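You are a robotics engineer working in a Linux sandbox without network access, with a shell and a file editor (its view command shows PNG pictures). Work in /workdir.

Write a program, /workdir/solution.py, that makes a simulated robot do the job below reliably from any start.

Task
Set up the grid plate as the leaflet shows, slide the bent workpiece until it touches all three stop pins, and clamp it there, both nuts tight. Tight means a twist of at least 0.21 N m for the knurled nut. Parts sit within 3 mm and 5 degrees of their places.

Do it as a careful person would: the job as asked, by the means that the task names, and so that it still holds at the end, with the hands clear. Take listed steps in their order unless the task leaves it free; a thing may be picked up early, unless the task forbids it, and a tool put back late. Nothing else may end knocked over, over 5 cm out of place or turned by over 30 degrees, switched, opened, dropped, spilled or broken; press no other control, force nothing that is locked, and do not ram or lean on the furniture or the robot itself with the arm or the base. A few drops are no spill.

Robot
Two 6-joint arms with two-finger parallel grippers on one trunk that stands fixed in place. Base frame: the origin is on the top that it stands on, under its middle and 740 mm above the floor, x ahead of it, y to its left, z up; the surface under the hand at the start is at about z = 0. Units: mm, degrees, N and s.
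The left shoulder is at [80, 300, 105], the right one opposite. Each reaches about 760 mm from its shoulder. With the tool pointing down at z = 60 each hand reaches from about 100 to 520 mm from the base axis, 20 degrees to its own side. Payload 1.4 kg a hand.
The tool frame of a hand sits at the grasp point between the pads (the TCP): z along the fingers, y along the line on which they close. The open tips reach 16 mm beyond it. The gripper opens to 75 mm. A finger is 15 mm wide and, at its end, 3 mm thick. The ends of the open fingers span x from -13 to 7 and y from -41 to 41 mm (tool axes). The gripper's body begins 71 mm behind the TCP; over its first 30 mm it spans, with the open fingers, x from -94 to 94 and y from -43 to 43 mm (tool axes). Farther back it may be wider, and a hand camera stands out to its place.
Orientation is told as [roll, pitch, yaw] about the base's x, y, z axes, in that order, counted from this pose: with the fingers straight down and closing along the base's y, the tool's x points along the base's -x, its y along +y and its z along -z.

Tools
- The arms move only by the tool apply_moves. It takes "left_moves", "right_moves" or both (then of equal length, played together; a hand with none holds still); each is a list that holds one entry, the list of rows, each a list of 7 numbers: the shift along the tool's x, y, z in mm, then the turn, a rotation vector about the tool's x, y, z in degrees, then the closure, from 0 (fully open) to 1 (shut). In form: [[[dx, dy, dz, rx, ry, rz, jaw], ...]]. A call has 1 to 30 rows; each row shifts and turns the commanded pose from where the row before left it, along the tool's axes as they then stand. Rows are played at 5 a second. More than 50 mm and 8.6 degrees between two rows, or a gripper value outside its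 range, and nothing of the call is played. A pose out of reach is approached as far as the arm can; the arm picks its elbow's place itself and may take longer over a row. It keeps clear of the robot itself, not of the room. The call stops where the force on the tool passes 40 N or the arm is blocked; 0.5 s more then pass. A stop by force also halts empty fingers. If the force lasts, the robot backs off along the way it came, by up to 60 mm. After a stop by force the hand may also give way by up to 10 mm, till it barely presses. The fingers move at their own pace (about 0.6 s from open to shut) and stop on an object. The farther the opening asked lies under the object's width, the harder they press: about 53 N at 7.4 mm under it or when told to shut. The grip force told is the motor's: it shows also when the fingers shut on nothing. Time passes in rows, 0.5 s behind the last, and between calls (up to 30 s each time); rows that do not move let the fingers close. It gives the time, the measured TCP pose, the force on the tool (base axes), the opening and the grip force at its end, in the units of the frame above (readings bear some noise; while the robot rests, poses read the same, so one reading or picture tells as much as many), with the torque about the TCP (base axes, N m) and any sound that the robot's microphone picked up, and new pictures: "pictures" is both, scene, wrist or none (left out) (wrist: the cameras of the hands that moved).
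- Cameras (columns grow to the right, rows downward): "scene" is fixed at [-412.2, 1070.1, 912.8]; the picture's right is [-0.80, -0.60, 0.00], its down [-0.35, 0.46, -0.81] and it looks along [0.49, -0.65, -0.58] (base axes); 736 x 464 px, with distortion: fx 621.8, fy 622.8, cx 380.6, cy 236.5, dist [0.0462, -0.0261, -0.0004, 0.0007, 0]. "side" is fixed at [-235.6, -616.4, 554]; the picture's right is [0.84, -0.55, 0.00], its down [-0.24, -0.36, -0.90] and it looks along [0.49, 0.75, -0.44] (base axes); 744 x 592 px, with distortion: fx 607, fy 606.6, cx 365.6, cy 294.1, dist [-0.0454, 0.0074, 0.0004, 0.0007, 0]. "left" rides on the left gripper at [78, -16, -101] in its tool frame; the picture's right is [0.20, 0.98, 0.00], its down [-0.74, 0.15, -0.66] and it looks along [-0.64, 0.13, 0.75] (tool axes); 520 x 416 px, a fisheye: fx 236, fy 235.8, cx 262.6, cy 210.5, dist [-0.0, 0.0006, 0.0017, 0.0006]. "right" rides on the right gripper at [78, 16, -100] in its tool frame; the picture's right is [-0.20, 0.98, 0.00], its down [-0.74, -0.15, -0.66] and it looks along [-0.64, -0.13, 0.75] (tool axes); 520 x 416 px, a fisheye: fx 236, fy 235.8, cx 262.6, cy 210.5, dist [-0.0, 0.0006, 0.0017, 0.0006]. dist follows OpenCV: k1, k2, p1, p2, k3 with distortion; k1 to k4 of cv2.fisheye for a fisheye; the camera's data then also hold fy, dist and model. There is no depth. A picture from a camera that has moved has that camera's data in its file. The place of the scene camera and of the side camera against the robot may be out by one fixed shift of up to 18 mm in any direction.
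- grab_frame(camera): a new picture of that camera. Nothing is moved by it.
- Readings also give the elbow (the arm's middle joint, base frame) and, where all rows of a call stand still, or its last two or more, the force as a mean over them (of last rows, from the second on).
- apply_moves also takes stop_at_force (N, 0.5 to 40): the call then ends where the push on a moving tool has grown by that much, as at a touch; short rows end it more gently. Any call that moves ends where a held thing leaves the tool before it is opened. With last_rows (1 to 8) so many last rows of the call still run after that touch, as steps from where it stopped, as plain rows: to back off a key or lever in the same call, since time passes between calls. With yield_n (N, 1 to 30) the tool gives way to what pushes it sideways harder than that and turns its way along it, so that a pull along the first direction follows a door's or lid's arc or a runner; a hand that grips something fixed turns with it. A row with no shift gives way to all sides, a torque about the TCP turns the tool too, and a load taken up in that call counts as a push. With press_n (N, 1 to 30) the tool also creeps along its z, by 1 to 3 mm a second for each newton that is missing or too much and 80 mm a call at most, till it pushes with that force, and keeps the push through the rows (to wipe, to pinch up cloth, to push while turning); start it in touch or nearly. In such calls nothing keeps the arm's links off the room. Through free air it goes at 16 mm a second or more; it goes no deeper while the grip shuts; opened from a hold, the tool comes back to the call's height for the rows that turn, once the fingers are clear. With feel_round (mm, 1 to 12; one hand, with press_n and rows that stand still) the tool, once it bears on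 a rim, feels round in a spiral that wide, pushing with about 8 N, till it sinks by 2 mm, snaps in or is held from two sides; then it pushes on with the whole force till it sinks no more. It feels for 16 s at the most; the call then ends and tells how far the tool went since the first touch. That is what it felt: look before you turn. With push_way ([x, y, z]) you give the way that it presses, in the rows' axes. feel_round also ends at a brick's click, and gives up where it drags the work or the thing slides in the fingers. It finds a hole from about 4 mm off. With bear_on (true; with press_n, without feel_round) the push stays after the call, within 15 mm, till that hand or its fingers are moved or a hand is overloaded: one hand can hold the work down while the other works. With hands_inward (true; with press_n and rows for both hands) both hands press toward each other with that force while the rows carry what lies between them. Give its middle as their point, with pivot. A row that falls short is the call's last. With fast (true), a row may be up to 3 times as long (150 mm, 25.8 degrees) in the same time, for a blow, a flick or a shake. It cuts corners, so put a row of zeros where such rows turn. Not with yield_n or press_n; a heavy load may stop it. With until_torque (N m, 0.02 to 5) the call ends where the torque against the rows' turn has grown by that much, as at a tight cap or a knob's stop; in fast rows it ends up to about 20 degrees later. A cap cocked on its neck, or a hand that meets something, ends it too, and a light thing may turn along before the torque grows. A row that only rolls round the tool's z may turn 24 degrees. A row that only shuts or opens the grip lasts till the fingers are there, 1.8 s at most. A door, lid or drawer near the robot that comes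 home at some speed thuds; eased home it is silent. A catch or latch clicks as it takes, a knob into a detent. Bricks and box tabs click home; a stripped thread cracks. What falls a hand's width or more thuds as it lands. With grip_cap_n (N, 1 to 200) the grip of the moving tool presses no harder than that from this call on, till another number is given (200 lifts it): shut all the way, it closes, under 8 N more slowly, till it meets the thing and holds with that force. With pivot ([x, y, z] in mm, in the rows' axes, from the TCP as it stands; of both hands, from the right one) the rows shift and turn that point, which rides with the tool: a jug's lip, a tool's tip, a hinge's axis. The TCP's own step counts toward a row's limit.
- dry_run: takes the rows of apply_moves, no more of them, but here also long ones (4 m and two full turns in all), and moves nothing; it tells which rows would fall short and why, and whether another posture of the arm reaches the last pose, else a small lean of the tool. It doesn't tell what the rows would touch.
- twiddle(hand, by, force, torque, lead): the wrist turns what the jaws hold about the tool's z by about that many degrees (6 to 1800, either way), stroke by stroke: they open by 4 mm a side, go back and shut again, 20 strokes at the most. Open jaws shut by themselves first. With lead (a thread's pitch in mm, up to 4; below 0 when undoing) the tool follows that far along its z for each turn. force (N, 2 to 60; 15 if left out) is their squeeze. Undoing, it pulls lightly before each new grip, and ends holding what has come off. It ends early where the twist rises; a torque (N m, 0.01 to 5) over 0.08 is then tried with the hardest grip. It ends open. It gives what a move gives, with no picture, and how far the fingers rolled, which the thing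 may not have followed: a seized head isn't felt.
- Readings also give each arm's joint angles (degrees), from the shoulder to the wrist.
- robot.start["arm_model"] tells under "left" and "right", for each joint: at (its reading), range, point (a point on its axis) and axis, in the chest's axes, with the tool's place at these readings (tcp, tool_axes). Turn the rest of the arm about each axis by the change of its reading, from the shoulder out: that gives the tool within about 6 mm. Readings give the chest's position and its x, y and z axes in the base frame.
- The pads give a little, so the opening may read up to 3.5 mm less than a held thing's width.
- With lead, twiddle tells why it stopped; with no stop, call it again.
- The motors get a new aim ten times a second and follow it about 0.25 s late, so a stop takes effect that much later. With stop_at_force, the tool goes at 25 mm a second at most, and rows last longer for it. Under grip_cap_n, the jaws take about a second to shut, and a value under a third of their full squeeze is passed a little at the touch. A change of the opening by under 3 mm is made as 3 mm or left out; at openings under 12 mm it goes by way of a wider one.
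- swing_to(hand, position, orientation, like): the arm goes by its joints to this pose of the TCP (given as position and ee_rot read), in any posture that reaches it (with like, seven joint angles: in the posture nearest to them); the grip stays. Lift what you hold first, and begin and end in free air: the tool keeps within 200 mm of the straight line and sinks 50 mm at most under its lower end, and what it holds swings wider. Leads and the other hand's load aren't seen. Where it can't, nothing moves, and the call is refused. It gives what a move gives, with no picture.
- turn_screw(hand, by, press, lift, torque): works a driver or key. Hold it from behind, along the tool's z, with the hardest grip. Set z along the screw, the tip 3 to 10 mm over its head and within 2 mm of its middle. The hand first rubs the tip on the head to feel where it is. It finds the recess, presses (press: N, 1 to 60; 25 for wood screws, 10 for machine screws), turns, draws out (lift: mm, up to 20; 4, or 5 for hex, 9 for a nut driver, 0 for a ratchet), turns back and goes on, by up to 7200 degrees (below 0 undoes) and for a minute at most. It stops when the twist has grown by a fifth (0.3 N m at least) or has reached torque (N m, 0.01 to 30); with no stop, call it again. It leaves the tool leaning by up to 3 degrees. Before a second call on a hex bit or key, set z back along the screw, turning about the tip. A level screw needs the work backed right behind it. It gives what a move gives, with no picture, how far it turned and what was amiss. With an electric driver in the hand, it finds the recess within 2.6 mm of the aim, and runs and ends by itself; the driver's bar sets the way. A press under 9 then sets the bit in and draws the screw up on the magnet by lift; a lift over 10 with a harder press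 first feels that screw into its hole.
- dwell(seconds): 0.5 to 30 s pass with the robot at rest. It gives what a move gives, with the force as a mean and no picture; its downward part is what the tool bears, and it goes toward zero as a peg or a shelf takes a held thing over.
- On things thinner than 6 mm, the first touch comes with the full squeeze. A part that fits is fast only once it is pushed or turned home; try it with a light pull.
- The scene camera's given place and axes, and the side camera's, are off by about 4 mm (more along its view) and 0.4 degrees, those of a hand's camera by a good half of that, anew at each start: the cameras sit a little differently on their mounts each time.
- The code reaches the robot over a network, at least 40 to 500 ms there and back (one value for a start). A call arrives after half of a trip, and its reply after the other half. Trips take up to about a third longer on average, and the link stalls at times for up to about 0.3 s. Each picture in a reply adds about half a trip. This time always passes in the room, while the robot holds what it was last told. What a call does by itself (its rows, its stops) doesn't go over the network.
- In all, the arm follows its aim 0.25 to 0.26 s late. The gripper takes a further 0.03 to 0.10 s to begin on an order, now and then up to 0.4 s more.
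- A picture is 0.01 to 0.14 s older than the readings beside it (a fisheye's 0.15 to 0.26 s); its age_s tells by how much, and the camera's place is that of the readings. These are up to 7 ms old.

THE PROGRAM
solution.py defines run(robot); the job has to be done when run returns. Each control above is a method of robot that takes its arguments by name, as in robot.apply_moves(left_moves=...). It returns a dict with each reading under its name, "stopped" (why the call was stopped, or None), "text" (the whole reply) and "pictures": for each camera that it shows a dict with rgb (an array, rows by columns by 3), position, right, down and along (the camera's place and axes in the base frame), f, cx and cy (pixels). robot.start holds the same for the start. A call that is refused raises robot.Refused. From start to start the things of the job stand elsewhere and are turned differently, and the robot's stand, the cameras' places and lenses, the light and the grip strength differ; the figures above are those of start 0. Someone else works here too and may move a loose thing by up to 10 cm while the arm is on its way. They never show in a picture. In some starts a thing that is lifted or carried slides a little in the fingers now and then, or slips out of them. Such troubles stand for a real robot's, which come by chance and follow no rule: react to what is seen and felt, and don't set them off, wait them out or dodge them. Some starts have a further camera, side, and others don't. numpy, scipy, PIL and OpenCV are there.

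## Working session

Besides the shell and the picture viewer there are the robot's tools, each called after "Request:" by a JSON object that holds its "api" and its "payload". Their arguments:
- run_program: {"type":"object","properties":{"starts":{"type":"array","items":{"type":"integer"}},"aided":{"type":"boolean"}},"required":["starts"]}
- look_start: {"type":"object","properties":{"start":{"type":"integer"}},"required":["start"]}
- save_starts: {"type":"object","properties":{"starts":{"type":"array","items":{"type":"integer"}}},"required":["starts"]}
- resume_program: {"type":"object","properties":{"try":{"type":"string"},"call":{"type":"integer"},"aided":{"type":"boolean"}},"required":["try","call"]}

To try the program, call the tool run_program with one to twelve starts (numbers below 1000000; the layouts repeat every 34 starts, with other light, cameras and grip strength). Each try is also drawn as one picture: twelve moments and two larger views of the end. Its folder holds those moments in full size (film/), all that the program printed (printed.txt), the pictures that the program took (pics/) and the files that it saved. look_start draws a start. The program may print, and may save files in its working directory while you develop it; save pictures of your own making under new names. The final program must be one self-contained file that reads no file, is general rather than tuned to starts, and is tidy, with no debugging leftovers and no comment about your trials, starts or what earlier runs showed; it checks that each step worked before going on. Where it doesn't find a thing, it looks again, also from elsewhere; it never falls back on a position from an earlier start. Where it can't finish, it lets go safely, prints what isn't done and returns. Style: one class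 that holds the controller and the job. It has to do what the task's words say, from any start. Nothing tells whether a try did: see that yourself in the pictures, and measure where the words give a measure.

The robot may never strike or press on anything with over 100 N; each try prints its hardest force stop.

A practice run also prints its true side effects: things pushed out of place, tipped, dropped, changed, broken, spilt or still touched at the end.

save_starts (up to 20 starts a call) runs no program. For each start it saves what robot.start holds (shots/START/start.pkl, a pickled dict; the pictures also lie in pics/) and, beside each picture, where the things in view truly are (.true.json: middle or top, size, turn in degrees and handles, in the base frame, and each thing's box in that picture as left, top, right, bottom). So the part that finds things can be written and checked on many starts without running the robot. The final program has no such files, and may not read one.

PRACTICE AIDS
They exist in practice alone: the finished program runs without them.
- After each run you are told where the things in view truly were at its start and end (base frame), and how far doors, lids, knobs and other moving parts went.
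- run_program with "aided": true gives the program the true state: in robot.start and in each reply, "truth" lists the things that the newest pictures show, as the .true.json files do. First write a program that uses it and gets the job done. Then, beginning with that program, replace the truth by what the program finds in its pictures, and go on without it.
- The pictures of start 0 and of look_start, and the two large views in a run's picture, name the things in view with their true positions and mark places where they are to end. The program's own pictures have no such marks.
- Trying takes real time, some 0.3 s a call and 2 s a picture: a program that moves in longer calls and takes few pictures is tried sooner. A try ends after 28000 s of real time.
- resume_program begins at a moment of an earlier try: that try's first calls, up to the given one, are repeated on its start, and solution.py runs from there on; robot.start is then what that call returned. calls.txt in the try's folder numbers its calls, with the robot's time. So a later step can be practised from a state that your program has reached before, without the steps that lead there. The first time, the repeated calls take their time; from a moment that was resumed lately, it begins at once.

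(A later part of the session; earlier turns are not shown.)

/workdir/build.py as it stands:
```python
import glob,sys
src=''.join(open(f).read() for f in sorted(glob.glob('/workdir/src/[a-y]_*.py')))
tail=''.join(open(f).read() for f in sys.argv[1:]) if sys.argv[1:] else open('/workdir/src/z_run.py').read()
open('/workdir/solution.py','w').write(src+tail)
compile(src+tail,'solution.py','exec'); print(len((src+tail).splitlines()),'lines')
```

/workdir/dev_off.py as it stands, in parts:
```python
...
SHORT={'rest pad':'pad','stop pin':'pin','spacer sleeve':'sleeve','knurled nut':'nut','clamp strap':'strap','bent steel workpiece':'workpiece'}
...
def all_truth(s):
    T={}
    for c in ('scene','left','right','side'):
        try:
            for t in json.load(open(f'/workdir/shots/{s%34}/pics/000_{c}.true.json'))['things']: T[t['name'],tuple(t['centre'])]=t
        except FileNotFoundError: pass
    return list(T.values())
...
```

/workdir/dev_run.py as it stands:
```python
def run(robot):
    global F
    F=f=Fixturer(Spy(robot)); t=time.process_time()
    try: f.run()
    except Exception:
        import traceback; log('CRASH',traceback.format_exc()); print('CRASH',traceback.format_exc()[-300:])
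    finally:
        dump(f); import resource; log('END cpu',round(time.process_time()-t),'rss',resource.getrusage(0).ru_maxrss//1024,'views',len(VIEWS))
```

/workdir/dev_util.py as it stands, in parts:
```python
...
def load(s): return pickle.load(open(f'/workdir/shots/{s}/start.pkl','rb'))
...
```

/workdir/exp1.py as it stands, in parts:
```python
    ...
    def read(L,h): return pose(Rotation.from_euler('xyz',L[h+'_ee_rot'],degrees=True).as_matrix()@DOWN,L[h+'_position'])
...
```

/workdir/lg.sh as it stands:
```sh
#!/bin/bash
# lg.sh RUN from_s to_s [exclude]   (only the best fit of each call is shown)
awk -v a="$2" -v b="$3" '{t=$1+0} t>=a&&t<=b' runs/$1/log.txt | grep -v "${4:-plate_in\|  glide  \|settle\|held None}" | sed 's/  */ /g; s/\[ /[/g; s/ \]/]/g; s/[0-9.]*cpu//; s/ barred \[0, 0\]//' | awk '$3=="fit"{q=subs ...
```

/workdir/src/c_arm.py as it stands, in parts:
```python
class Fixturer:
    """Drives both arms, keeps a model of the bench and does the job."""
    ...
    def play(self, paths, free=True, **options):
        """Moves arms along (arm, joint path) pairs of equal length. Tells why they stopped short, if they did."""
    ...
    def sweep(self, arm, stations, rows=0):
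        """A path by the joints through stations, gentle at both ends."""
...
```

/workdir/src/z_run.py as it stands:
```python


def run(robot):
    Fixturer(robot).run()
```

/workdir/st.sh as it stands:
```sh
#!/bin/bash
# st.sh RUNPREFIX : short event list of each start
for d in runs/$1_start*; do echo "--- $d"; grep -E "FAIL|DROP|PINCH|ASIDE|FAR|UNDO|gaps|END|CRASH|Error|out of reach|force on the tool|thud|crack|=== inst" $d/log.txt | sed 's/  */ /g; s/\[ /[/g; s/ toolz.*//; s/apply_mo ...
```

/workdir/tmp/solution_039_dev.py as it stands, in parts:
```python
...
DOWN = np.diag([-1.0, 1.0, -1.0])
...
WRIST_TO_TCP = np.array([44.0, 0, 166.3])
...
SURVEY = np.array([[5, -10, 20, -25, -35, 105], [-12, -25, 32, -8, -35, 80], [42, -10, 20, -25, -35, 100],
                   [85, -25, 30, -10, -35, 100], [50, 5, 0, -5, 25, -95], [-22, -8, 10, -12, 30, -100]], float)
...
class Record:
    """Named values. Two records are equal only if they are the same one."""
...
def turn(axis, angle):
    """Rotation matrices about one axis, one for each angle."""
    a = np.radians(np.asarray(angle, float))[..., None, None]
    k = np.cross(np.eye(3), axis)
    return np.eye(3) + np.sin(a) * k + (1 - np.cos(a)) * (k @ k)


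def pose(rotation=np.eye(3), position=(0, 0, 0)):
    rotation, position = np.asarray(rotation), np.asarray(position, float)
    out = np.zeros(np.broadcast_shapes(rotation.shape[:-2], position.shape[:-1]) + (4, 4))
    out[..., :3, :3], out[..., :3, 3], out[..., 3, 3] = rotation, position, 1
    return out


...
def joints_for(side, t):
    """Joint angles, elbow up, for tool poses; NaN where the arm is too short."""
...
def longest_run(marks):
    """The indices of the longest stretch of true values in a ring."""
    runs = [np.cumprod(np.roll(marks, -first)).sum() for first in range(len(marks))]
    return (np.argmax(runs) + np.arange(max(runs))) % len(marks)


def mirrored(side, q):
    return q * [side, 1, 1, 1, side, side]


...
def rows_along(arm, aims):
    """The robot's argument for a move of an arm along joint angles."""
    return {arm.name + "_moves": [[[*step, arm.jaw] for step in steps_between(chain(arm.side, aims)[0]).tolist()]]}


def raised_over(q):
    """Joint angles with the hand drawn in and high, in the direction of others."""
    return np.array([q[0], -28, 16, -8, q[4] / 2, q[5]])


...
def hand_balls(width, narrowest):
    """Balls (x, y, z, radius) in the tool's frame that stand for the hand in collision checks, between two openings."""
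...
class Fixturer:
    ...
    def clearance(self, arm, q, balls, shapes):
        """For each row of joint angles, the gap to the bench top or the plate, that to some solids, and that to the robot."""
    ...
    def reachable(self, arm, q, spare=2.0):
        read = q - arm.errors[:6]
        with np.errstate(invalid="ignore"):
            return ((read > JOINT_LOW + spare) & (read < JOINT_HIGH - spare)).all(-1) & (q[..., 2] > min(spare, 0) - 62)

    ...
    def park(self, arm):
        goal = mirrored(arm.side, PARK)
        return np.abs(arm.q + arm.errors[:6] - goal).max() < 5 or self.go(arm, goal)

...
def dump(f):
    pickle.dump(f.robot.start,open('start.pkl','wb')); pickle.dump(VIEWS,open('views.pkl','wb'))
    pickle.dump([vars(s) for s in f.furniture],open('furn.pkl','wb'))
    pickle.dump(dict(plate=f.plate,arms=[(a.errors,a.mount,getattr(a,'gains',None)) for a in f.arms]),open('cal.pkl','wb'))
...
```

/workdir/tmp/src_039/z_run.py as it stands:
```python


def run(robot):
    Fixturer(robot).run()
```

```bash
cd /workdir && N=14 ./st.sh 041
```

```text
--- runs/041_start211
[206s pad C3] [237s pad E3] [305s pad D2] [343s pin B3] [376s pin C4] [413s pin E4] [460s workpiece D3] 
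487s #236 gaps 56 [-0.83, -1.27, -0.85] [544s sleeve C1] [574s sleeve E1] [658s strap C1] [687s strap E1] [724s nut C1] 
729s #373 right hand out of reach, approached as far as the arm can: row 8 (row 8: the arm would meet the robo 
733s #373 GO FAILED right [-73.9 -20.8 45.1 -24.3 -1. 58.7] [-69.3 -9.8 40.8 -19.7 -1.2 69.8] [768s nut E1] 
771s #396 gaps 85 [-0.78, -1.34, -0.79] 
1176s #534 gaps 92 [-0.89, -1.2, -0.62] 
1186s #536 END cpu 119 rss 504 views 93 
--- runs/041_start228
[197s pad C3] [238s pad E3] [270s pad D2] [308s pin B3] 
343s #141 PUT FAILED C4 grip [14.4 -0.9 40.6] [376s pin C4] [411s pin E4] [444s workpiece D3] 
481s #222 gaps 51 [-0.55, -0.92, -0.74] [518s sleeve C1] [554s sleeve E1] [622s strap C1] 
622s #294 right hand out of reach, approached as far as the arm can: row 22 (row 22: the arm would meet the ro 
628s #294 GO FAILED right [-86.9 7.1 36.7 -11.8 -4.9 -61.7] [-73.4 6.6 34.2 -11.6 -2.6 -58.4] 
647s #377 PINCH strap right cost 7.1 w 59 
714s #394 ASIDE [160.9 -468.4 67.5] [757s strap E1] [859s nut C1] [890s nut E1] 
894s #504 gaps 87 [-0.36, -0.94, -0.85] 
1311s #633 gaps 94 [-0.39, -0.85, -0.73] 
1321s #635 END cpu 114 rss 501 views 95 
--- runs/041_start245
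[222s pad C3] [259s pad E3] [334s pad D2] [367s pin B3] [400s pin C4] [438s pin E4] [473s workpiece D3] 
507s #221 gaps 54 [-0.29, -1.14, -1.03] [577s sleeve C1] [616s sleeve E1] 
643s #281 right hand out of reach, approached as far as the arm can: row 1 (row 1: the arm would meet the robo 
644s #282 right hand out of reach, approached as far as the arm can: row 1 (row 1: the arm would meet the robo 
645s #283 right hand out of reach, approached as far as the arm can: row 1 (row 1: the arm would meet the robo [728s strap C1] [770s strap E1] [808s nut C1] 
814s #376 right hand out of reach, approached as far as the arm can: row 8 (row 8: the arm would meet the robo 
819s #376 GO FAILED right [-73.8 -20.7 45.4 -24.6 -1. 58.7] [-69.4 -10.1 41. -20.2 -1.4 68.9] 
831s #381 INSPECT FAILED sleeve 0.21 [366.1 356.8 9.4] t90 y150 
840s #385 right hand out of reach, approached as far as the arm can: row 7 (row 7: the arm would meet the robo 
843s #385 GO FAILED right [-102. -22.3 46.1 -24. -0.9 -63.1] [-104. -18.3 42.7 -22.2 -1. -63.2] 
854s #388 INSPECT FAILED sleeve 0.16 [16.9 57.7 8.5] t0 y0 [898s nut E1] 
901s #415 gaps 88 [-0.21, -1.3, -1.22] 
1398s #621 gaps 95 [-0.28, -0.49, -0.49] 
1408s #623 END cpu 114 rss 507 views 96 
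--- runs/041_start262
[180s pad C3] [226s pad E3] [267s pad D2] [298s pin B3] [346s pin C4] [388s pin E4] [418s workpiece D3] 
450s #218 gaps 55 [-0.89, -1.16, -0.69] [481s sleeve C1] [514s sleeve E1] [577s strap C1] 
577s #292 right hand out of reach, approached as far as the arm can: row 20 (row 20: the arm would meet the ro 
582s #292 GO FAILED right [-67.2 8.4 35. -11.7 -10.1 -52.7] [-60.4 7.4 33.3 -11.4 -8.3 -51.3] 
582s #293 right hand out of reach, approached as far as the arm can: row 2 (row 2: the arm would meet the robo 
583s #293 GO FAILED right [-57.9 9.5 33.8 -12.3 -12.9 -47.7] [-60.4 7.7 33.2 -11.3 -8.4 -51.1] 
597s #375 PINCH strap right cost 6.8 w 59 
627s #383 right hand out of reach, approached as far as the arm can: row 1 (row 1: the arm would meet the robo 
628s #383 glide out of reach [0.1 -0. -18.9] F [0.4 -2. 5.8] w 21.1 
642s #392 ASIDE [161. -468.1 66.6] [679s strap E1] [712s nut C1] [741s nut E1] 
744s #461 gaps 88 [-0.65, -1.34, -1.14] 
1130s #592 gaps 95 [-0.88, -1.17, -0.75] 
1139s #594 END cpu 107 rss 501 views 96 
--- runs/041_start279
[179s pad C3] [237s pad E3] [322s pad D2] [348s pin B3] [384s pin C4] [425s pin E4] [459s workpiece D3] 
489s #237 gaps 55 [-0.4, -1.14, -0.82] [554s sleeve C1] [588s sleeve E1] [668s strap C1] [700s strap E1] [736s nut C1] 
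741s #368 right hand out of reach, approached as far as the arm can: row 8 (row 8: the arm would meet the robo 
745s #368 GO FAILED right [-73.8 -21.1 45.3 -24.1 -1.1 58.7] [-70.5 -12. 41.2 -19.7 -1.1 68.2] 
749s #370 INSPECT FAILED nut 0.19 [193.5 -351.5 14.7] t90 y60 
766s #378 right hand out of reach, approached as far as the arm can: row 1 (row 1: the arm would meet the robo [791s nut E1] 
795s #394 gaps 88 [-0.35, -1.14, -0.88] 
1203s #534 gaps 95 [-0.3, -1.11, -0.88] 
1213s #536 END cpu 113 rss 498 views 96 
--- runs/041_start296
[185s pad C3] [223s pad E3] [251s pad D2] [292s pin B3] [332s pin C4] [382s pin E4] [411s workpiece D3] 
444s #213 gaps 50 [-0.4, -1.32, -0.95] [477s sleeve C1] [512s sleeve E1] [582s strap C1] 
582s #294 right hand out of reach, approached as far as the arm can: row 22 (row 22: the arm would meet the ro 
587s #294 GO FAILED right [-65.8 9. 35.6 -12.8 -9.4 -53.9] [-62.7 8.5 34.5 -12.7 -7.3 -53.6] 
587s #295 right hand out of reach, approached as far as the arm can: row 4 (row 4: the arm would meet the robo 
589s #295 GO FAILED right [-56.4 10. 34.5 -13.3 -12.2 -49. ] [-60.2 9.5 34.2 -12.5 -8.4 -52. ] 
589s #296 right hand out of reach, approached as far as the arm can: row 6 (row 6: the arm would meet the robo 
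591s #296 GO FAILED right [-47.1 10. 34.5 -14.3 -14.9 -43.9] [-50.8 9.3 35.8 -14.7 -16.1 -44.5] 
604s #466 PINCH strap None 2.9cpu 
641s #472 PINCH strap None 0.7cpu 
641s #473 right hand out of reach, approached as far as the arm can: row 2 (row 2: the arm would meet the robo 
646s #473 GO FAILED right [-75.7 8.5 36.1 -12.4 -6.8 -58.4] [-75.7 8.2 34.3 -12.2 -6. -58.4] 
646s #474 right hand out of reach, approached as far as the arm can: row 4 (row 4: the arm would meet the robo 
647s #474 GO FAILED right [-66.4 10.2 34.1 -12.6 -9.7 -53.5] [-71.7 7.6 34.4 -12.4 -8.3 -56.2] 
```

```bash
cd /workdir && W=230 ./lg.sh 041_start296 580 760 | head -70; echo; W=230 ./lg.sh 041_start228 620 720 | head -30
```

```text
582s #293 fit v66 strap q=0.92 [-0. -0.2 1.3 -0.1 -0.3 0.3 -0.] at [242. -181.7 46.]
582s #293 offset 66 [0.3 -0. 1.2 0.3 -0.1 0.3]
582s #293 sits strap
582s #293 === installed strap C1
582s #294 apply_moves | right hand out of reach, approached as far as the arm can: row 22 (row 22: the arm would meet the robot's body; short by 5.0 mm and 2.0 degrees) right joints allow a turn about the tool's z of: [60.0, 0.0]
587s #294 GO FAILED right [-65.8 9. 35.6 -12.8 -9.4 -53.9] [-62.7 8.5 34.5 -12.7 -7.3 -53.6]
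587s #295 apply_moves | right hand out of reach, approached as far as the arm can: row 4 (row 4: the arm would meet the robot's body; short by 4.0 mm and 3.0 degrees) right joints allow a turn about the tool's z of: [60.0, 0.0]
589s #295 GO FAILED right [-56.4 10. 34.5 -13.3 -12.2 -49.] [-60.2 9.5 34.2 -12.5 -8.4 -52.]
589s #296 apply_moves | right hand out of reach, approached as far as the arm can: row 6 (row 6: the arm would meet the robot's body; short by 4.0 mm and 4.0 degrees) right joints allow a turn about the tool's z of: [30.0, -100.0]
591s #296 GO FAILED right [-47.1 10. 34.5 -14.3 -14.9 -43.9] [-50.8 9.3 35.8 -14.7 -16.1 -44.5]
596s #298 identify [67] strap 0.87 [109.2 -378.7 5.3] t1 y-5 | strap 0.80 [109.2 -380.7 5.5] t1 y176 
604s #300 identify [67, 68] strap 0.87 [109.2 -378.7 5.3] t1 y-5 | strap 0.77 [109. -380.3 5.1] t179 y176 
604s #346 plan strap None barred [0, 44] 
604s #466 PINCH strap None 
641s #468 identify [69] strap 0.79 [108.8 -376.4 5.] t0 y-5 | strap 0.63 [109.2 -377.6 5.1] t179 y174 
641s #472 plan strap None barred [0, 166] 
641s #472 PINCH strap None 
641s #473 apply_moves | right hand out of reach, approached as far as the arm can: row 2 (row 2: the arm would meet the robot's body; short by 5.0 mm and 1.0 degrees) right joints allow a turn about the tool's z of: [60.0, 0.0]
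646s #473 GO FAILED right [-75.7 8.5 36.1 -12.4 -6.8 -58.4] [-75.7 8.2 34.3 -12.2 -6. -58.4]
646s #474 apply_moves | right hand out of reach, approached as far as the arm can: row 4 (row 4: the arm would meet the robot's body; short by 7.0 mm and 4.0 degrees) right joints allow a turn about the tool's z of: [40.0, 0.0]
647s #474 GO FAILED right [-66.4 10.2 34.1 -12.6 -9.7 -53.5] [-71.7 7.6 34.4 -12.4 -8.3 -56.2]
647s #475 apply_moves | right hand out of reach, approached as far as the arm can: row 5 (row 5: the arm would meet the robot's body; short by 7.0 mm and 6.0 degrees) right joints allow a turn about the tool's z of: [60.0, 0.0]
649s #475 GO FAILED right [-57.2 11. 33.2 -13.2 -12.6 -48.3] [-63.5 8. 34.3 -12.9 -11.1 -51.7]
651s #477 identify [70] strap 0.87 [107.5 -378.6 5.] t0 y-5 | strap 0.74 [107.7 -378.5 5.] t180 y174 
651s #477 plan strap None barred [0, 166] 
651s #477 PINCH strap None 
657s #479 identify [71] strap 0.79 [109.6 -377.1 5.] t0 y-5 | strap 0.62 [110. -378.1 5.1] t179 y174 
657s #479 plan strap None barred [0, 166] 
657s #479 PINCH strap None 
657s #480 apply_moves | right hand out of reach, approached as far as the arm can: row 2 (row 2: the arm would meet the robot's body; short by 6.0 mm and 1.0 degrees) right joints allow a turn about the tool's z of: [60.0, 0.0]
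662s #480 GO FAILED right [-75.5 8.6 35.8 -12.3 -6.8 -58.5] [-75.9 8. 33.8 -12.3 -6.9 -57.9]
662s #481 apply_moves | right hand out of reach, approached as far as the arm can: row 4 (row 4: the arm would meet the robot's body; short by 8.0 mm and 4.0 degrees) right joints allow a turn about the tool's z of: [60.0, 0.0]
663s #481 GO FAILED right [-66.3 10.4 33.9 -12.5 -9.7 -53.5] [-72. 8.1 33.7 -12.2 -8.2 -56.4]
663s #482 apply_moves | right hand out of reach, approached as far as the arm can: row 7 (row 7: the arm would meet the robot's body; short by 4.0 mm and 4.0 degrees) right joints allow a turn about the tool's z of: [60.0, -180.0]
665s #482 GO FAILED right [-57.1 11.2 33. -13.2 -12.6 -48.4] [-60.4 9.6 33.5 -13.1 -11. -50.2]
667s #484 identify [72] strap 0.90 [109.3 -377. 5.] t0 y-5 | strap 0.75 [109.5 -377.5 5.] t180 y174 
667s #484 plan strap None barred [0, 166] 
667s #484 PINCH strap None 
672s #486 identify [73] strap 0.87 [109.2 -378.1 5.] t0 y-5 | strap 0.71 [109.5 -378.9 5.] t179 y174 
672s #486 plan strap None barred [0, 166] 
672s #486 PINCH strap None 
672s #487 apply_moves | right hand out of reach, approached as far as the arm can: row 2 (row 2: the arm would meet the robot's body; short by 7.0 mm and 2.0 degrees) right joints allow a turn about the tool's z of: [50.0, 0.0]
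677s #487 GO FAILED right [-75.7 8.8 35.6 -12.3 -6.8 -58.4] [-76.2 9.2 36.8 -10.4 -6.6 -58.7]
678s #489 identify [74] strap 0.87 [107.9 -378.4 5.1] t0 y-5 | strap 0.73 [108. -379.7 5.] t0 y175 
678s #489 plan strap None barred [0, 166] 
678s #489 PINCH strap None 
678s #490 apply_moves | right hand out of reach, approached as far as the arm can: row 1 (row 1: the arm would meet the robot's body; short by 8.0 mm and 5.0 degrees) right joints allow a turn about the tool's z of: [60.0, -180.0]
682s #490 GO FAILED right [-76. 8.8 35.6 -12.3 -7. -58.1] [-68.9 8.7 33.4 -12.4 -9.8 -54.8]
682s #491 apply_moves | right hand out of reach, approached as far as the arm can: row 1 (row 1: the arm would meet the robot's body; short by 6.0 mm and 2.0 degrees) right joints allow a turn about the tool's z of: [60.0, -180.0]
683s #491 GO FAILED right [-66.7 10.5 33.8 -12.6 -9.9 -53.1] [-68.9 8.7 33.4 -12.4 -9.8 -54.8]
685s #493 identify [75] strap 0.89 [107.5 -378.4 4.9] t0 y-5 | strap 0.75 [107.8 -378.9 5.] t180 y175 
685s #493 plan strap None barred [0, 166] 
685s #493 PINCH strap None 
685s #494 apply_moves | right hand out of reach, approached as far as the arm can: row 7 (row 7: the arm would meet the robot's body; short by 4.0 mm and 4.0 degrees) right joints allow a turn about the tool's z of: [60.0, 0.0]
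690s #494 GO FAILED right [-76.1 8.8 35.7 -12.4 -7.1 -58.1] [-72.4 8.2 33.8 -13.9 -8.1 -56.2]
692s #496 identify [76] strap 0.88 [108.3 -377.7 5.] t0 y-5 | strap 0.76 [108.6 -378.5 5.1] t179 y174 
692s #496 plan strap None barred [0, 166] 
692s #496 PINCH strap None 
692s #497 apply_moves | right hand out of reach, approached as far as the arm can: row 5 (row 5: the arm would meet the robot's body; short by 3.0 mm and 2.0 degrees) right joints allow a turn about the tool's z of: [60.0, 0.0]
697s #497 GO FAILED right [-75.8 8.7 35.8 -12.4 -6.9 -58.3] [-74. 8.1 35.6 -11.1 -7.6 -57.1]
697s #498 apply_moves | right hand out of reach, approached as far as the arm can: row 1 (row 1: the arm would meet the robot's body; short by 6.0 mm and 3.0 degrees) right joints allow a turn about the tool's z of: [60.0, 0.0]
698s #498 GO FAILED right [-66.6 10.4 33.9 -12.6 -9.8 -53.3] [-74. 8.3 35.7 -11.1 -7.7 -57.]
698s #499 apply_moves | right hand out of reach, approached as far as the arm can: row 5 (row 5: the arm would meet the robot's body; short by 4.0 mm and 5.0 degrees) right joints allow a turn about the tool's z of: [60.0, 0.0]
699s #499 GO FAILED right [-57.4 11.2 33. -13.2 -12.7 -48.1] [-67.5 8.1 33.7 -12.6 -9.7 -53.7]
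701s #501 identify [77] strap 0.90 [107.4 -377. 4.9] t0 y-5 | strap 0.75 [107.6 -377.4 5.] t180 y174 
701s #501 plan strap None barred [0, 166] 
701s #501 PINCH strap None 
706s #503 identify [78] strap 0.88 [108.8 -378.1 5.] t0 y-5 | strap 0.71 [109.2 -378.9 5.] t179 y174 
706s #503 plan strap None barred [0, 166] 
706s #503 PINCH strap None 

622s #293 fit v66 strap q=0.94 [-0.2 -0.8 -0.4 -0.2 -1.1 0.6 0.] at [243.1 -181.4 44.3]
622s #293 offset 66 [1. -0.1 -0.7 1.1 -0.2 0.6]
622s #293 sits strap
622s #293 === installed strap C1
622s #294 apply_moves | right hand out of reach, approached as far as the arm can: row 22 (row 22: the arm would meet the robot's body; short by 8.0 mm and 4.0 degrees) right joints allow a turn about the tool's z of: [60.0, -10.0
628s #294 GO FAILED right [-86.9 7.1 36.7 -11.8 -4.9 -61.7] [-73.4 6.6 34.2 -11.6 -2.6 -58.4]
637s #297 identify [67] strap 0.90 [109.7 -378.8 5.] t0 y-5 | strap 0.81 [109.2 -382.8 5.7] t179 y-5 
647s #300 identify [67, 68] strap 0.89 [109.7 -378.8 5.] t0 y-5 | strap 0.73 [109.2 -382.8 5.7] t179 y-5 
647s #355 plan strap None barred [0, 49] 
647s #377 PINCH strap right cost 7.1 w 59 toolz [-0.5 0.4 -0.8] y [0.6 0.8 0.] q [-45. 22. 37. -18. -4. 3.] 
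687s #379 fit v69 strap q=0.98 [0.4 -0.2 1. 0.5 0.6 -0.3 -0.5] at [110.1 -379. 6.]
695s #384 grasp True w 21.1 [-14.9 -14.1 15.2]
697s #386 plan strap held right cost 1.7 stop None [165.9 -451.9 0.] axis [0. 0. 1.] toolz [0.6 0.3 -0.8] q [-91. 10. 48. -38. 35. -58.] skew 55 barred [0, 71] 
703s #388 fit v70 strap q=0.31 [-3.2 -0.1 -0.8 0.4 -3.5 0.7 -0.1] at [164.5 -460.6 3.4]
709s #392 put None grip [-14.9 -14.1 15.2]
714s #394 ASIDE [160.9 -468.4 67.5]
717s #396 identify [71] strap 0.57 [196. -448.6 8.] t15 y-63 | strap 0.53 [193.6 -451.7 5.] t0 y116 
```

View /workdir/runs/041_start296/film.png

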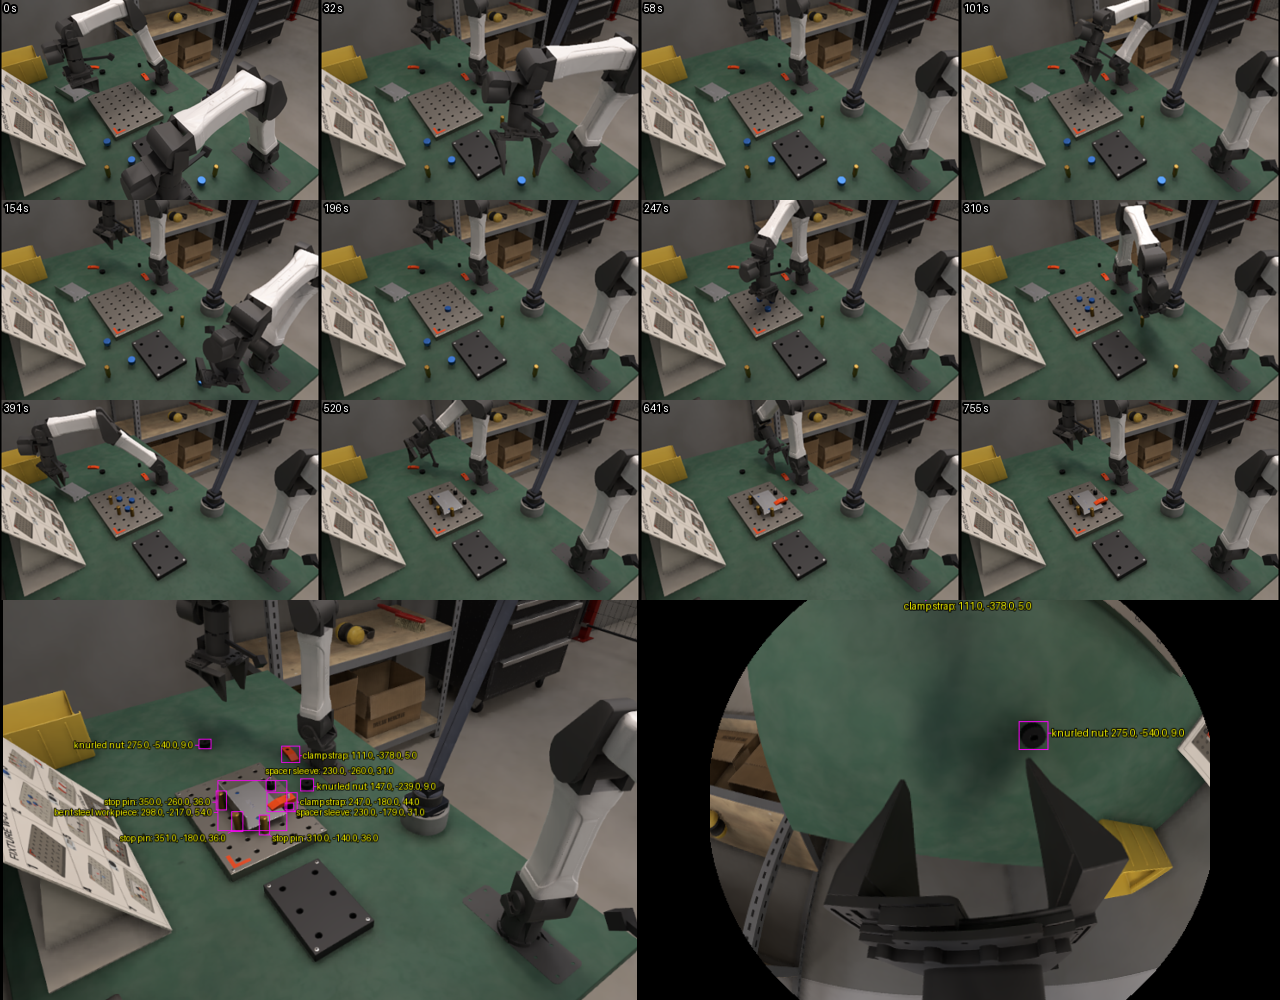

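```bash
cd /workdir && cat dev_off.py; sed -n 1,60p exp9.py; head -c 600 exp9_data.py; ls exp1*.py; cat > tmp/near.py <<'E'
exec(open('/workdir/dev_off.py').read())
for s in range(34):
    out=[]
    for t in all_truth(s):
        if t['name'] not in SHORT: continue
        c=np.array(t['centre'][:2]); d=min(np.linalg.norm(c-[60,300]),np.linalg.norm(c-[60,-300])); m=np.linalg.norm(c)
        if d<135: out.append(f"{SHORT[t['name']]}@{c.round()} d{d:.0f}")
        elif m<110: out.append(f"{SHORT[t['name']]}@{c.round()} mast{m:.0f}")
    print(s,out)
E
python tmp/near.py
```

```text
import pickle,glob,time,sys,json
from dev_util import save,tile,truth
def source(): return ''.join(open(f).read() for f in sorted(glob.glob('/workdir/src/[a-y]_*.py')))
exec(source())
np.set_printoptions(suppress=True,linewidth=180,precision=2)
def offline(run,name='survey.pkl'):
    f=Fixturer(Record(start=pickle.load(open(f'runs/{run}/start.pkl','rb')))); return f,views_of(f,run,name)
def views_of(f,run,name):
    A={a.name:a for a in f.arms}
    return [Record(**{**d,'arm':A[d['hand']],'others':list(zip(f.arms,d['others']))}) for d in pickle.load(open(f'runs/{run}/{name}','rb'))]
def bright(im): 
    im=im.astype(np.float32); return (255*np.clip(im/np.percentile(im,99.5),0,1)**.7).astype(np.uint8)
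def loaded(run,name='views.pkl'):
    f,V=offline(run,name); c=pickle.load(open(f'runs/{run}/cal.pkl','rb')); f.plate=c['plate']
    for a,(e,m,g) in zip(f.arms,c['arms']): a.errors,a.mount,a.gains=e,m,g; a.base=base_error(a.side,e)
    return f,V
def billboard(v,c,size,px=300):
    """picture rectified on the plane through c facing the camera, z up"""
    d=unit(c-v.camera[:3,3]); r=unit(np.cross(d,Z)) if abs(d[2])<.97 else unit(np.cross(d,X)); u=np.cross(r,d); a=np.linspace(-.5,.5,px)*size
    uv=project(v,c+a[None,:,None]*r-a[:,None,None]*u).astype(np.float32)
    im=cv2.remap((v.rgb*v.arm.gains).astype(np.float32),uv,None,cv2.INTER_CUBIC)
    def to(P):
        w=P-v.camera[:3,3]; w=v.camera[:3,3]+w*(((c-v.camera[:3,3])@d)/(w@d))[...,None]-c
        return np.stack([(w@r/size+.5)*(px-1),(.5-w@u/size)*(px-1)],-1)
    return (255*np.clip(im/max(60,np.percentile(im,99.5)),0,1)**.65).astype(np.uint8),to,np.degrees(np.arccos(-d[2]))

def calibrated(run,name='survey.pkl'):
    f,V=offline(run,name)
    for a in f.arms: f.learn_camera(a,[v for v in V if v.arm is a][:6])
    left=[f.develop(v) for v in V]
    for _ in range(2): left=[v for v in left if not f.sight_plate(v)]
    for v in V: v.camera=f.camera(v.arm,v.q,v.slack)
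    return f,V
def overlay(v,kind,at,size=None,px=300,text=''):
    P=np.vstack([c for _,c in kind.pieces]); c=place(at,(P.min(0)+P.max(0))/2); size=size or np.linalg.norm(np.ptp(P,axis=0))*1.05+6
    im,to,off=billboard(v,c,size,px); im=im.copy()
    for col,pts,pix,n in outline(v,kind,at):
        for p in to(pts): cv2.circle(im,(int(p[0]*8),int(p[1]*8)),7,(255,0,255),-1,cv2.LINE_AA,3)
    cv2.putText(im,f'{off:.0f}deg '+text,(3,12),0,.4,(255,255,0)); return im
SHORT={'rest pad':'pad','stop pin':'pin','spacer sleeve':'sleeve','knurled nut':'nut','clamp strap':'strap','bent steel workpiece':'workpiece'}
KIND={k.name:k for k in (PAD,PIN,SLEEVE,NUT,STRAP,WORKPIECE)}
def logged(run):
    run=sorted(glob.glob(f'/workdir/runs/{run}*'))[0]
    f=Fixturer(Record(start=pickle.load(open(run+'/start.pkl','rb')))); c=pickle.load(open(run+'/cal.pkl','rb')); f.plate=c['plate']
    for a,(e,m,g) in zip(f.arms,c['arms']): a.errors,a.mount,a.gains=e,m,g; a.base=base_error(a.side,e)
    A={a.name:a for a in f.arms}; L=pickle.load(open(run+'/views.pkl','rb'))
    def get(n):
        d=L[n]; return f.develop(Record(**{**d,'rgb':cv2.imdecode(d['rgb'],1),'arm':A[d['hand']],'others':list(zip(f.arms,d['others']))}))
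    return f,L,get
def cached(run):
    import os
    p=f'/workdir/runs/{run}/cal.pkl'
    if not os.path.exists(p):
        f,V=calibrated(run); pickle.dump(dict(plate=f.plate,arms=[(a.errors,a.mount,a.gains) for a in f.arms]),open(p,'wb'))
    f,V=loaded(run,'survey.pkl'); return f,[f.develop(v) for v in V]
def all_truth(s):
    T={}
    for c in ('scene','left','right','side'):
        try:
            for t in json.load(open(f'/workdir/shots/{s%34}/pics/000_{c}.true.json'))['things']: T[t['name'],tuple(t['centre'])]=t
        except FileNotFoundError: pass
    return list(T.values())
def draw_map(f):
    im=np.zeros((*f.clear.shape,3),np.uint8); im[f.clear]=(0,60,0); im[~f.clear]=(70,70,70)
    for s,c in zip(f.furniture[::-1],[(255,255,0),(200,80,80),(80,80,255),(255,255,255)]): im[gap(s,CELLS+12*Z)<0]=c
    for p in f.parts:
        for s in part_solids(p): im[np.min([gap(s,CELLS+z*Z) for z in range(1,60,6)],0)<1]=(255,0,255)
    return im.transpose(1,0,2)[::-1,::-1]
def judge(found,s):
    out=[]; T=[t for t in all_truth(s) if t['name'] in SHORT]; used=set()
    for t in T:
        c=[(np.linalg.norm(place(g.at,(g.kind.corners.min(0)+g.kind.corners.max(0))/2)-t['centre']),k) for k,g in enumerate(found) if g.kind.name==SHORT[t['name']]]
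        d,k=min(c,default=(999,0))
        if d>22: out.append(f"MISS:{SHORT[t['name']]}{t['centre']}"); continue
        g=found[k]; used.add(k); tilt=np.degrees(np.arccos(np.clip(g.at[2,2],-1,1))); dy=(heading(g.at[:3,0])-t['yaw']+180)%360-180
        out.append(f"{g.kind.name[:3]} {g.score:.2f}/{d:.0f}"+(f" TILT{tilt:.0f}vs{t['tilt']}" if abs(tilt-t['tilt'])>15 else '')+(f' YAW{dy:.0f}' if g.kind.closing is not None and abs(dy)>15 else ''))
    return ' '.join(out)+' || '+' '.join(f"{g.kind.name[:3]} {g.score:.2f}@{middle(g)[0]:.0f},{middle(g)[1]:.0f}" for k,g in enumerate(found) if k not in used)
def stocked(run,n=None):
    f,L,get=logged(run); t0=[k for k,d in enumerate(L) if d['fits']][0]
    f.take_stock([get(k) for k in range(n or t0)]); return f,L,get
import time
np.set_printoptions(suppress=True,linewidth=200,precision=0)
def stage(f,s):
    (px,py),things=DATA[s]; f.plate=pose(turn(Z,-45 if s in(2,11) else -90),[px,py,22]); f.parts=[]
    f.rack=[solid(f.plate@pose(position=(-297,0,-22)),RACK_HALF)]; f.furniture=list(f.rack); K={k.name:k for k in KINDS}
    for a in f.arms: a.barred=[]; a.failures=[]
    for n,c,yaw,tilt,size in things:
        if n=='leaflet': f.furniture.append(solid(pose(turn(Z,yaw+(90 if s not in (2,11) else 90)),[*c[:2],0])@pose(position=(-83,0,0))@pose(turn(Y,LEAFLET_LEAN))@pose(position=(56,0,160)),(60,216,165)))
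        elif n not in K: f.furniture.append(solid(pose(turn(Z,yaw),c),np.array(size)/2))
        else:
            k=K[n]; R=turn(Z,yaw)@turn(Y,tilt); f.parts.append(new_part(k,pose(R,c-R@((k.corners.min(0)+k.corners.max(0))/2)),1))
def trial(f,s,out):
    stage(f,s); line=[]
    for e in FIXTURE:
        at=shifted(e.at,OFF_THE_PINS*(e.kind is WORKPIECE)); goal=f.stop(e.kind,f.plate@at,name=e.hole)
        c=[p for p in f.parts if p.kind is e.kind and not p.home]
        if not c: line.append('no '+e.kind.name); continue
        p=c[0]; t=time.process_time(); nb=sum(len(a.barred) for a in f.arms); st=f.plan(p,goal); dt=time.process_time()-t; nb=sum(len(a.barred) for a in f.arms)-nb
        if st is None:
            t=time.process_time(); n0=sum(len(a.barred) for a in f.arms); st=f.plan_pinch(p)
            line.append(f'NONE {e.kind.name}{middle(p)} b{nb} {dt:.0f}s pinch '+(f"{st.arm.name} c{st.cost:.0f} w{st.width}" if st else 'NONE')+f" b{sum(len(a.barred) for a in f.arms)-n0} {time.process_time()-t:.0f}s")
        else:
            b=f.clearance(st.arm,f.solve(st.arm,passages(st.stop,st.tool)),e.kind.hand,[])[2].min()
            if st.cost>22 or nb>30: line.append(f'{e.kind.name}{middle(p)[:2]} c{st.cost:.0f} g{b:.0f} b{nb} {dt:.0f}s')
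        p.at=f.plate@e.at; p.home=e
    for nut in [p for p in f.parts if p.kind is NUT]:
        n=[len(f.free_turn(a,nut,False)) for a in f.arms]
        if max(n)<=14: line.append(f'turn {n} {[len(f.free_turn(a,nut,True)) for a in f.arms]}')
    print(s,'; '.join(line).replace('.','').replace('  ',' '),file=out,flush=True)
def run(robot):
    f=Fixturer(robot)
    for a in f.arms: a.errors=a.errors*0
    raised=[(a,mirrored(a.side,SURVEY[0])) for a in f.arms]; n=max(len(f.sweep(a,[q])) for a,q in raised)
    f.play([(a,f.sweep(a,[q],n)) for a,q in raised]); [f.park(a) for a in f.arms]
    out=open('log.txt','w')
    for s in (LAY[0::2] if robot.start['left_position'][0]==393.8 else LAY[1::2]): trial(f,s,out)
DATA={0: ((260, 180), [('pad', [460.0, 477.0, 15.0], -156.0, 0, [26.0, 26.0, 29.0]), ('pad', [392.0, 191.0, 15.0], 142.0, 0, [26.0, 26.0, 29.0]), ('pad', [393.0, 279.0, 15.0], 138.0, 0, [26.0, 26.0, 29.0]), ('pin', [277.0, 598.0, 28.0], -51.0, 0, [16.0, 16.0, 56.0]), ('pin', [181.0, 339.0, 28.0], 46.0, 0, [16.0, 16.0, 56.0]), ('pin', [431.0, 413.0, 28.0], 0.0, 0, [16.0, 16.0, 56.0]), ('workpiece', [395.0, -64.0, 17.0], -92.0, 0, [140.0, 90.0, 34.0]), ('sleeve', [84.0, 55.0, 9.0], -154.0, 0, [19.0, 18.0, 17.0]), ('strap', [328.0, -189.0, 5.0], 97.0, 0, [22.0, 59.0, 10.0]), ('sleeve', [101.0, 18exp1.py
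exp10.py
exp11.py
exp12.py
exp13.py
exp14.py
0 ['pin@[181. 339.] d127', 'sleeve@[84. 55.] mast100', 'sleeve@[101. 182.] d125']
1 ['pin@[152. 315.] d93', 'sleeve@[ 63. -78.] mast100', 'nut@[ 36. 102.] mast108', 'nut@[141. 236.] d103']
2 ['pad@[91. 30.] mast96']
3 ['strap@[146. 220.] d117', 'nut@[156. 322.] d98', 'nut@[51. 76.] mast92']
4 ['pad@[154. 375.] d120', 'pin@[135. 318.] d77', 'strap@[ 93. -33.] mast99']
5 ['pad@[176. 279.] d118']
6 []
7 ['pad@[ 58. -68.] mast89', 'strap@[ -20. -212.] d119']
8 ['pin@[136. 206.] d121', 'sleeve@[ 147. -232.] d110']
9 ['pad@[134. 297.] d74']
10 ['pad@[136. 387.] d116', 'pin@[132. 257.] d84']
11 ['pad@[41. 69.] mast80', 'pin@[158. 221.] d126']
12 ['pad@[166. 338.] d113', 'pin@[134. 205.] d120', 'strap@[100.  39.] mast107', 'strap@[ 182. -274.] d125']
13 ['pin@[152. 307.] d92', 'sleeve@[130. 232.] d98']
14 ['pad@[142. 244.] d99', 'sleeve@[ 161. -214.] d133', 'nut@[ 167. -296.] d107']
15 ['pin@[151. 221.] d121', 'strap@[ 109. -416.] d126']
16 ['sleeve@[169. 308.] d109', 'strap@[ 132. -197.] d126']
17 ['pin@[166. 330.] d110', 'strap@[ 118. -391.] d108']
18 []
19 ['pad@[133. 387.] d114', 'nut@[ 151. -300.] d91']
20 ['pad@[140. 253.] d93', 'pad@[135. 334.] d82', 'sleeve@[110. 207.] d106', 'nut@[ 131. -231.] d99']
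21 []
22 ['pad@[148. 246.] d103', 'pad@[149. 336.] d96']
23 ['pad@[154. 378.] d122', 'pin@[172. 301.] d112', 'strap@[127. 214.] d109']
24 ['strap@[ 111. -378.] d93', 'nut@[ 147. -239.] d106']
25 []
26 []
27 ['pad@[138. 208.] d121', 'strap@[ 155. -220.] d124']
28 ['sleeve@[170. 344.] d118', 'nut@[ 79. -72.] mast107', 'nut@[146. 231.] d110']
29 ['strap@[ 181. -242.] d134', 'nut@[ 186. -300.] d126']
30 ['pad@[ 94. 424.] d129', 'pad@[157. 293.] d97']
31 ['pad@[143. 235.] d105', 'pin@[147. 349.] d100', 'nut@[105. 180.] d128']
32 ['pin@[125. 368.] d94', 'sleeve@[83. 33.] mast89', 'nut@[165. 264.] d111']
33 []
```

```bash
cd /workdir && cat > exp15.py <<'E'

import pickle
def run(robot):
    f=Fixturer(robot)
    for a in f.arms: a.errors=a.errors*0
    raised=[(a,mirrored(a.side,SURVEY[0])) for a in f.arms]; n=max(len(f.sweep(a,[q])) for a,q in raised)
    f.play([(a,f.sweep(a,[q],n)) for a,q in raised]); [f.park(a) for a in f.arms]
    rng=np.random.default_rng(int(abs(robot.start['left_position'][0])*10)); out=[]
    for k in range(900):
        arm=f.arms[k%2]
        j1=rng.uniform(-20,100)*arm.side; pitch=rng.uniform(-10,60); j5=rng.normal(0,14); j6=rng.uniform(-112,112); z=rng.choice([rng.uniform(0,70),rng.uniform(0,140)])
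        R=turn(Z,j1)@turn(Y,pitch)@turn(X,j5)@turn(Z,j6)@DOWN
        rs=np.arange(300,100,-1.0)
        wrist=np.array([60,300*arm.side,0])+rs[:,None]*turn(Z,j1)[:,0]+Z*(z-(R@(WRIST_TO_TCP+16*Z))[2])
        wrist=wrist+max(pitch,0)*1.2*turn(Z,j1)[:,0]
        T=pose(np.repeat(R[None],len(rs),0),wrist+R@WRIST_TO_TCP); q=joints_for(arm.side,T)
        ok=f.reachable(arm,q,1)
        if ok.sum()<100 or not ok[0]: continue
        q=q[:longest_run(np.r_[ok,False]).max()+1]
        body=f.clearance(arm,q,hand_balls(75,75),[])[2]
        i0=max(int(np.argmax(np.r_[body<75,True]))-1,0); q=q[i0::4][:26]
        if len(q)<6: continue
        high=raised_over(q[0]); lead=np.array([(arm.aim+high)/2,high,(high+q[0])/2])
        arm.jaw=rng.choice([0,.5])
        try: text=robot.dry_run(**rows_along(arm,np.vstack([arm.aim,lead,q])))['text']
        except robot.Refused as e: text='REFUSED '+str(e)
        out.append((arm.side,arm.jaw,q,text))
    pickle.dump(out,open('guard.pkl','wb')); print(len(out),out[0][3][:400])
E
python build.py exp15.py
```

```text
2160 lines
```

Request:
{"api": "run_program", "payload": {"starts": [296,228]}}

```text
start 296: the program ran to its end; ended at 93 s after 500 calls; force stops 0; side effects: none; picture: runs/042_start296/film.png
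truly, at the start (base frame, mm): rest pad middle [273.0, 246.0, 15.0], turned 114.0 degrees; rest pad middle [453.0, -68.0, 15.0], turned -14.0 degrees; rest pad middle [417.0, 54.0, 15.0], turned -102.0 degrees; stop pin middle [217.0, 247.0, 28.0], turned 47.0 degrees; stop pin middle [167.0, 7.0, 28.0], turned -176.0 degrees; stop pin middle [503.0, 55.0, 28.0], turned 107.0 degrees; bent steel workpiece middle [455.0, -468.0, 17.0], turned -72.0 degrees; spacer sleeve middle [80.0, -492.0, 9.0], turned 108.0 degrees; clamp strap middle [295.0, -618.0, 5.0], turned 57.0 degrees; spacer sleeve middle [147.0, -98.0, 9.0], turned 128.0 degrees; clamp strap middle [111.0, -378.0, 5.0], turned -5.0 degrees; knurled nut middle [275.0, -540.0, 9.0], turned 135.0 degrees; knurled nut middle [147.0, -239.0, 9.0], turned -155.0 degrees; leaflet middle [646.0, -238.0, 133.0], turned -90.0 degrees; rubber mallet middle [680.0, 220.0, 29.0], turned -82.0 degrees
truly, at the end (base frame, mm): rest pad middle [273.0, 246.0, 15.0], turned 114.0 degrees; rest pad middle [453.0, -68.0, 15.0], turned -14.0 degrees; rest pad middle [417.0, 54.0, 15.0], turned -102.0 degrees; stop pin middle [217.0, 247.0, 28.0], turned 47.0 degrees; stop pin middle [167.0, 7.0, 28.0], turned -176.0 degrees; stop pin middle [503.0, 55.0, 28.0], turned 107.0 degrees; bent steel workpiece middle [455.0, -468.0, 17.0], turned -72.0 degrees; spacer sleeve middle [80.0, -492.0, 9.0], turned 108.0 degrees; clamp strap middle [295.0, -618.0, 5.0], turned 57.0 degrees; spacer sleeve middle [147.0, -98.0, 9.0], turned 128.0 degrees; clamp strap middle [111.0, -378.0, 5.0], turned -5.0 degrees; knurled nut middle [275.0, -540.0, 9.0], turned 135.0 degrees; knurled nut middle [147.0, -239.0, 9.0], turned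 -155.0 degrees
497 every row is in reach

start 228: the program ran to its end; ended at 183 s after 505 calls; force stops 0; side effects: none; picture: runs/042_start228/film.png
truly, at the start (base frame, mm): rest pad middle [273.0, 246.0, 15.0], turned 114.0 degrees; rest pad middle [453.0, -68.0, 15.0], turned -14.0 degrees; rest pad middle [417.0, 54.0, 15.0], turned -102.0 degrees; stop pin middle [217.0, 247.0, 28.0], turned 47.0 degrees; stop pin middle [167.0, 7.0, 28.0], turned -176.0 degrees; stop pin middle [503.0, 55.0, 28.0], turned 107.0 degrees; bent steel workpiece middle [455.0, -468.0, 17.0], turned -72.0 degrees; spacer sleeve middle [80.0, -492.0, 9.0], turned 108.0 degrees; clamp strap middle [295.0, -618.0, 5.0], turned 57.0 degrees; spacer sleeve middle [147.0, -98.0, 9.0], turned 128.0 degrees; clamp strap middle [111.0, -378.0, 5.0], turned -5.0 degrees; knurled nut middle [275.0, -540.0, 9.0], turned 135.0 degrees; knurled nut middle [147.0, -239.0, 9.0], turned -155.0 degrees; leaflet middle [646.0, -238.0, 133.0], turned -90.0 degrees; rubber mallet middle [680.0, 220.0, 29.0], turned -82.0 degrees
truly, at the end (base frame, mm): rest pad middle [273.0, 246.0, 15.0], turned 114.0 degrees; rest pad middle [453.0, -68.0, 15.0], turned -14.0 degrees; rest pad middle [417.0, 54.0, 15.0], turned -102.0 degrees; stop pin middle [217.0, 247.0, 28.0], turned 47.0 degrees; stop pin middle [167.0, 7.0, 28.0], turned -176.0 degrees; stop pin middle [503.0, 55.0, 28.0], turned 107.0 degrees; bent steel workpiece middle [455.0, -468.0, 17.0], turned -72.0 degrees; spacer sleeve middle [80.0, -492.0, 9.0], turned 108.0 degrees; clamp strap middle [295.0, -618.0, 5.0], turned 57.0 degrees; spacer sleeve middle [147.0, -98.0, 9.0], turned 128.0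 degrees; clamp strap middle [111.0, -378.0, 5.0], turned -5.0 degrees; knurled nut middle [275.0, -540.0, 9.0], turned 135.0 degrees; knurled nut middle [147.0, -239.0, 9.0], turned -155.0 degrees
502 left hand would fall short: row 26, 27, 28, 29 (row 26: the arm would meet the robot's body; short by 6.0 mm and 0.0 degrees; no clear posture reaches the last pose from here)
```

```bash
cd /workdir && python build.py dev_log.py dev_run.py; cat > tmp/g1.py <<'E'
exec(open('/workdir/dev_off.py').read())
import collections
f=Fixturer(Record(start=pickle.load(open('runs/041_start296/start.pkl','rb'))))
for a in f.arms: a.errors=a.errors*0
D=[]
for r in sorted(glob.glob('runs/042*')):
    why=collections.Counter(); G=[]
    for side,jaw,q,text in pickle.load(open(r+'/guard.pkl','rb')):
        rows=[int(x) for m in re.findall(r"short: row ([\d, ]+)",text) for x in m.split(',')]
        w=re.search(r'\(row \d+: ([^;]*);(?: short by ([\d.]+) mm and ([\d.]+))?',text)
        why[w.group(1) if w else text[:30]]+=1
        k=min([x-4 for x in rows],default=len(q))
        arm=f.arms[side<0]; body=f.clearance(arm,q,hand_balls(75*(1-jaw),75*(1-jaw)),[])[2]
        D.append((r[-3:],side,jaw,q,k,w.group(1) if w else '',body,w and w.group(2) and float(w.group(2)),w and w.group(3) and float(w.group(3))))
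        if w and 'body' in w.group(1) and k>0: G.append(body[k])
    print(r,why,np.percentile(G,[0,5,25,50,75,95,100]),sum(d[4]<=0 for d in D))
pickle.dump(D,open('tmp/guard.pkl','wb'))
print(np.percentile([d[6][:d[4]].min() for d in D if d[4]>0],[0,1,5,25,50]))
print(collections.Counter((d[7],d[8]) for d in D).most_common(12))
E
python tmp/g1.py
```

```text
2213 lines
runs/042_start228 Counter({"the arm would meet the robot's body": 353, 'every row is in reach': 149}) [-20.56 -10.14  -0.64   8.08  16.91  45.06  68.36] 0
runs/042_start296 Counter({"the arm would meet the robot's body": 323, 'every row is in reach': 174}) [-23.67 -11.71  -1.15   7.26  16.4   42.28  67.43] 0
[-24.63 -18.51  -9.85   1.36  10.64]
[((None, None), 323), ((4.0, 0.0), 182), ((6.0, 0.0), 170), ((5.0, 0.0), 168), ((7.0, 0.0), 80), ((3.0, 0.0), 76)]
```

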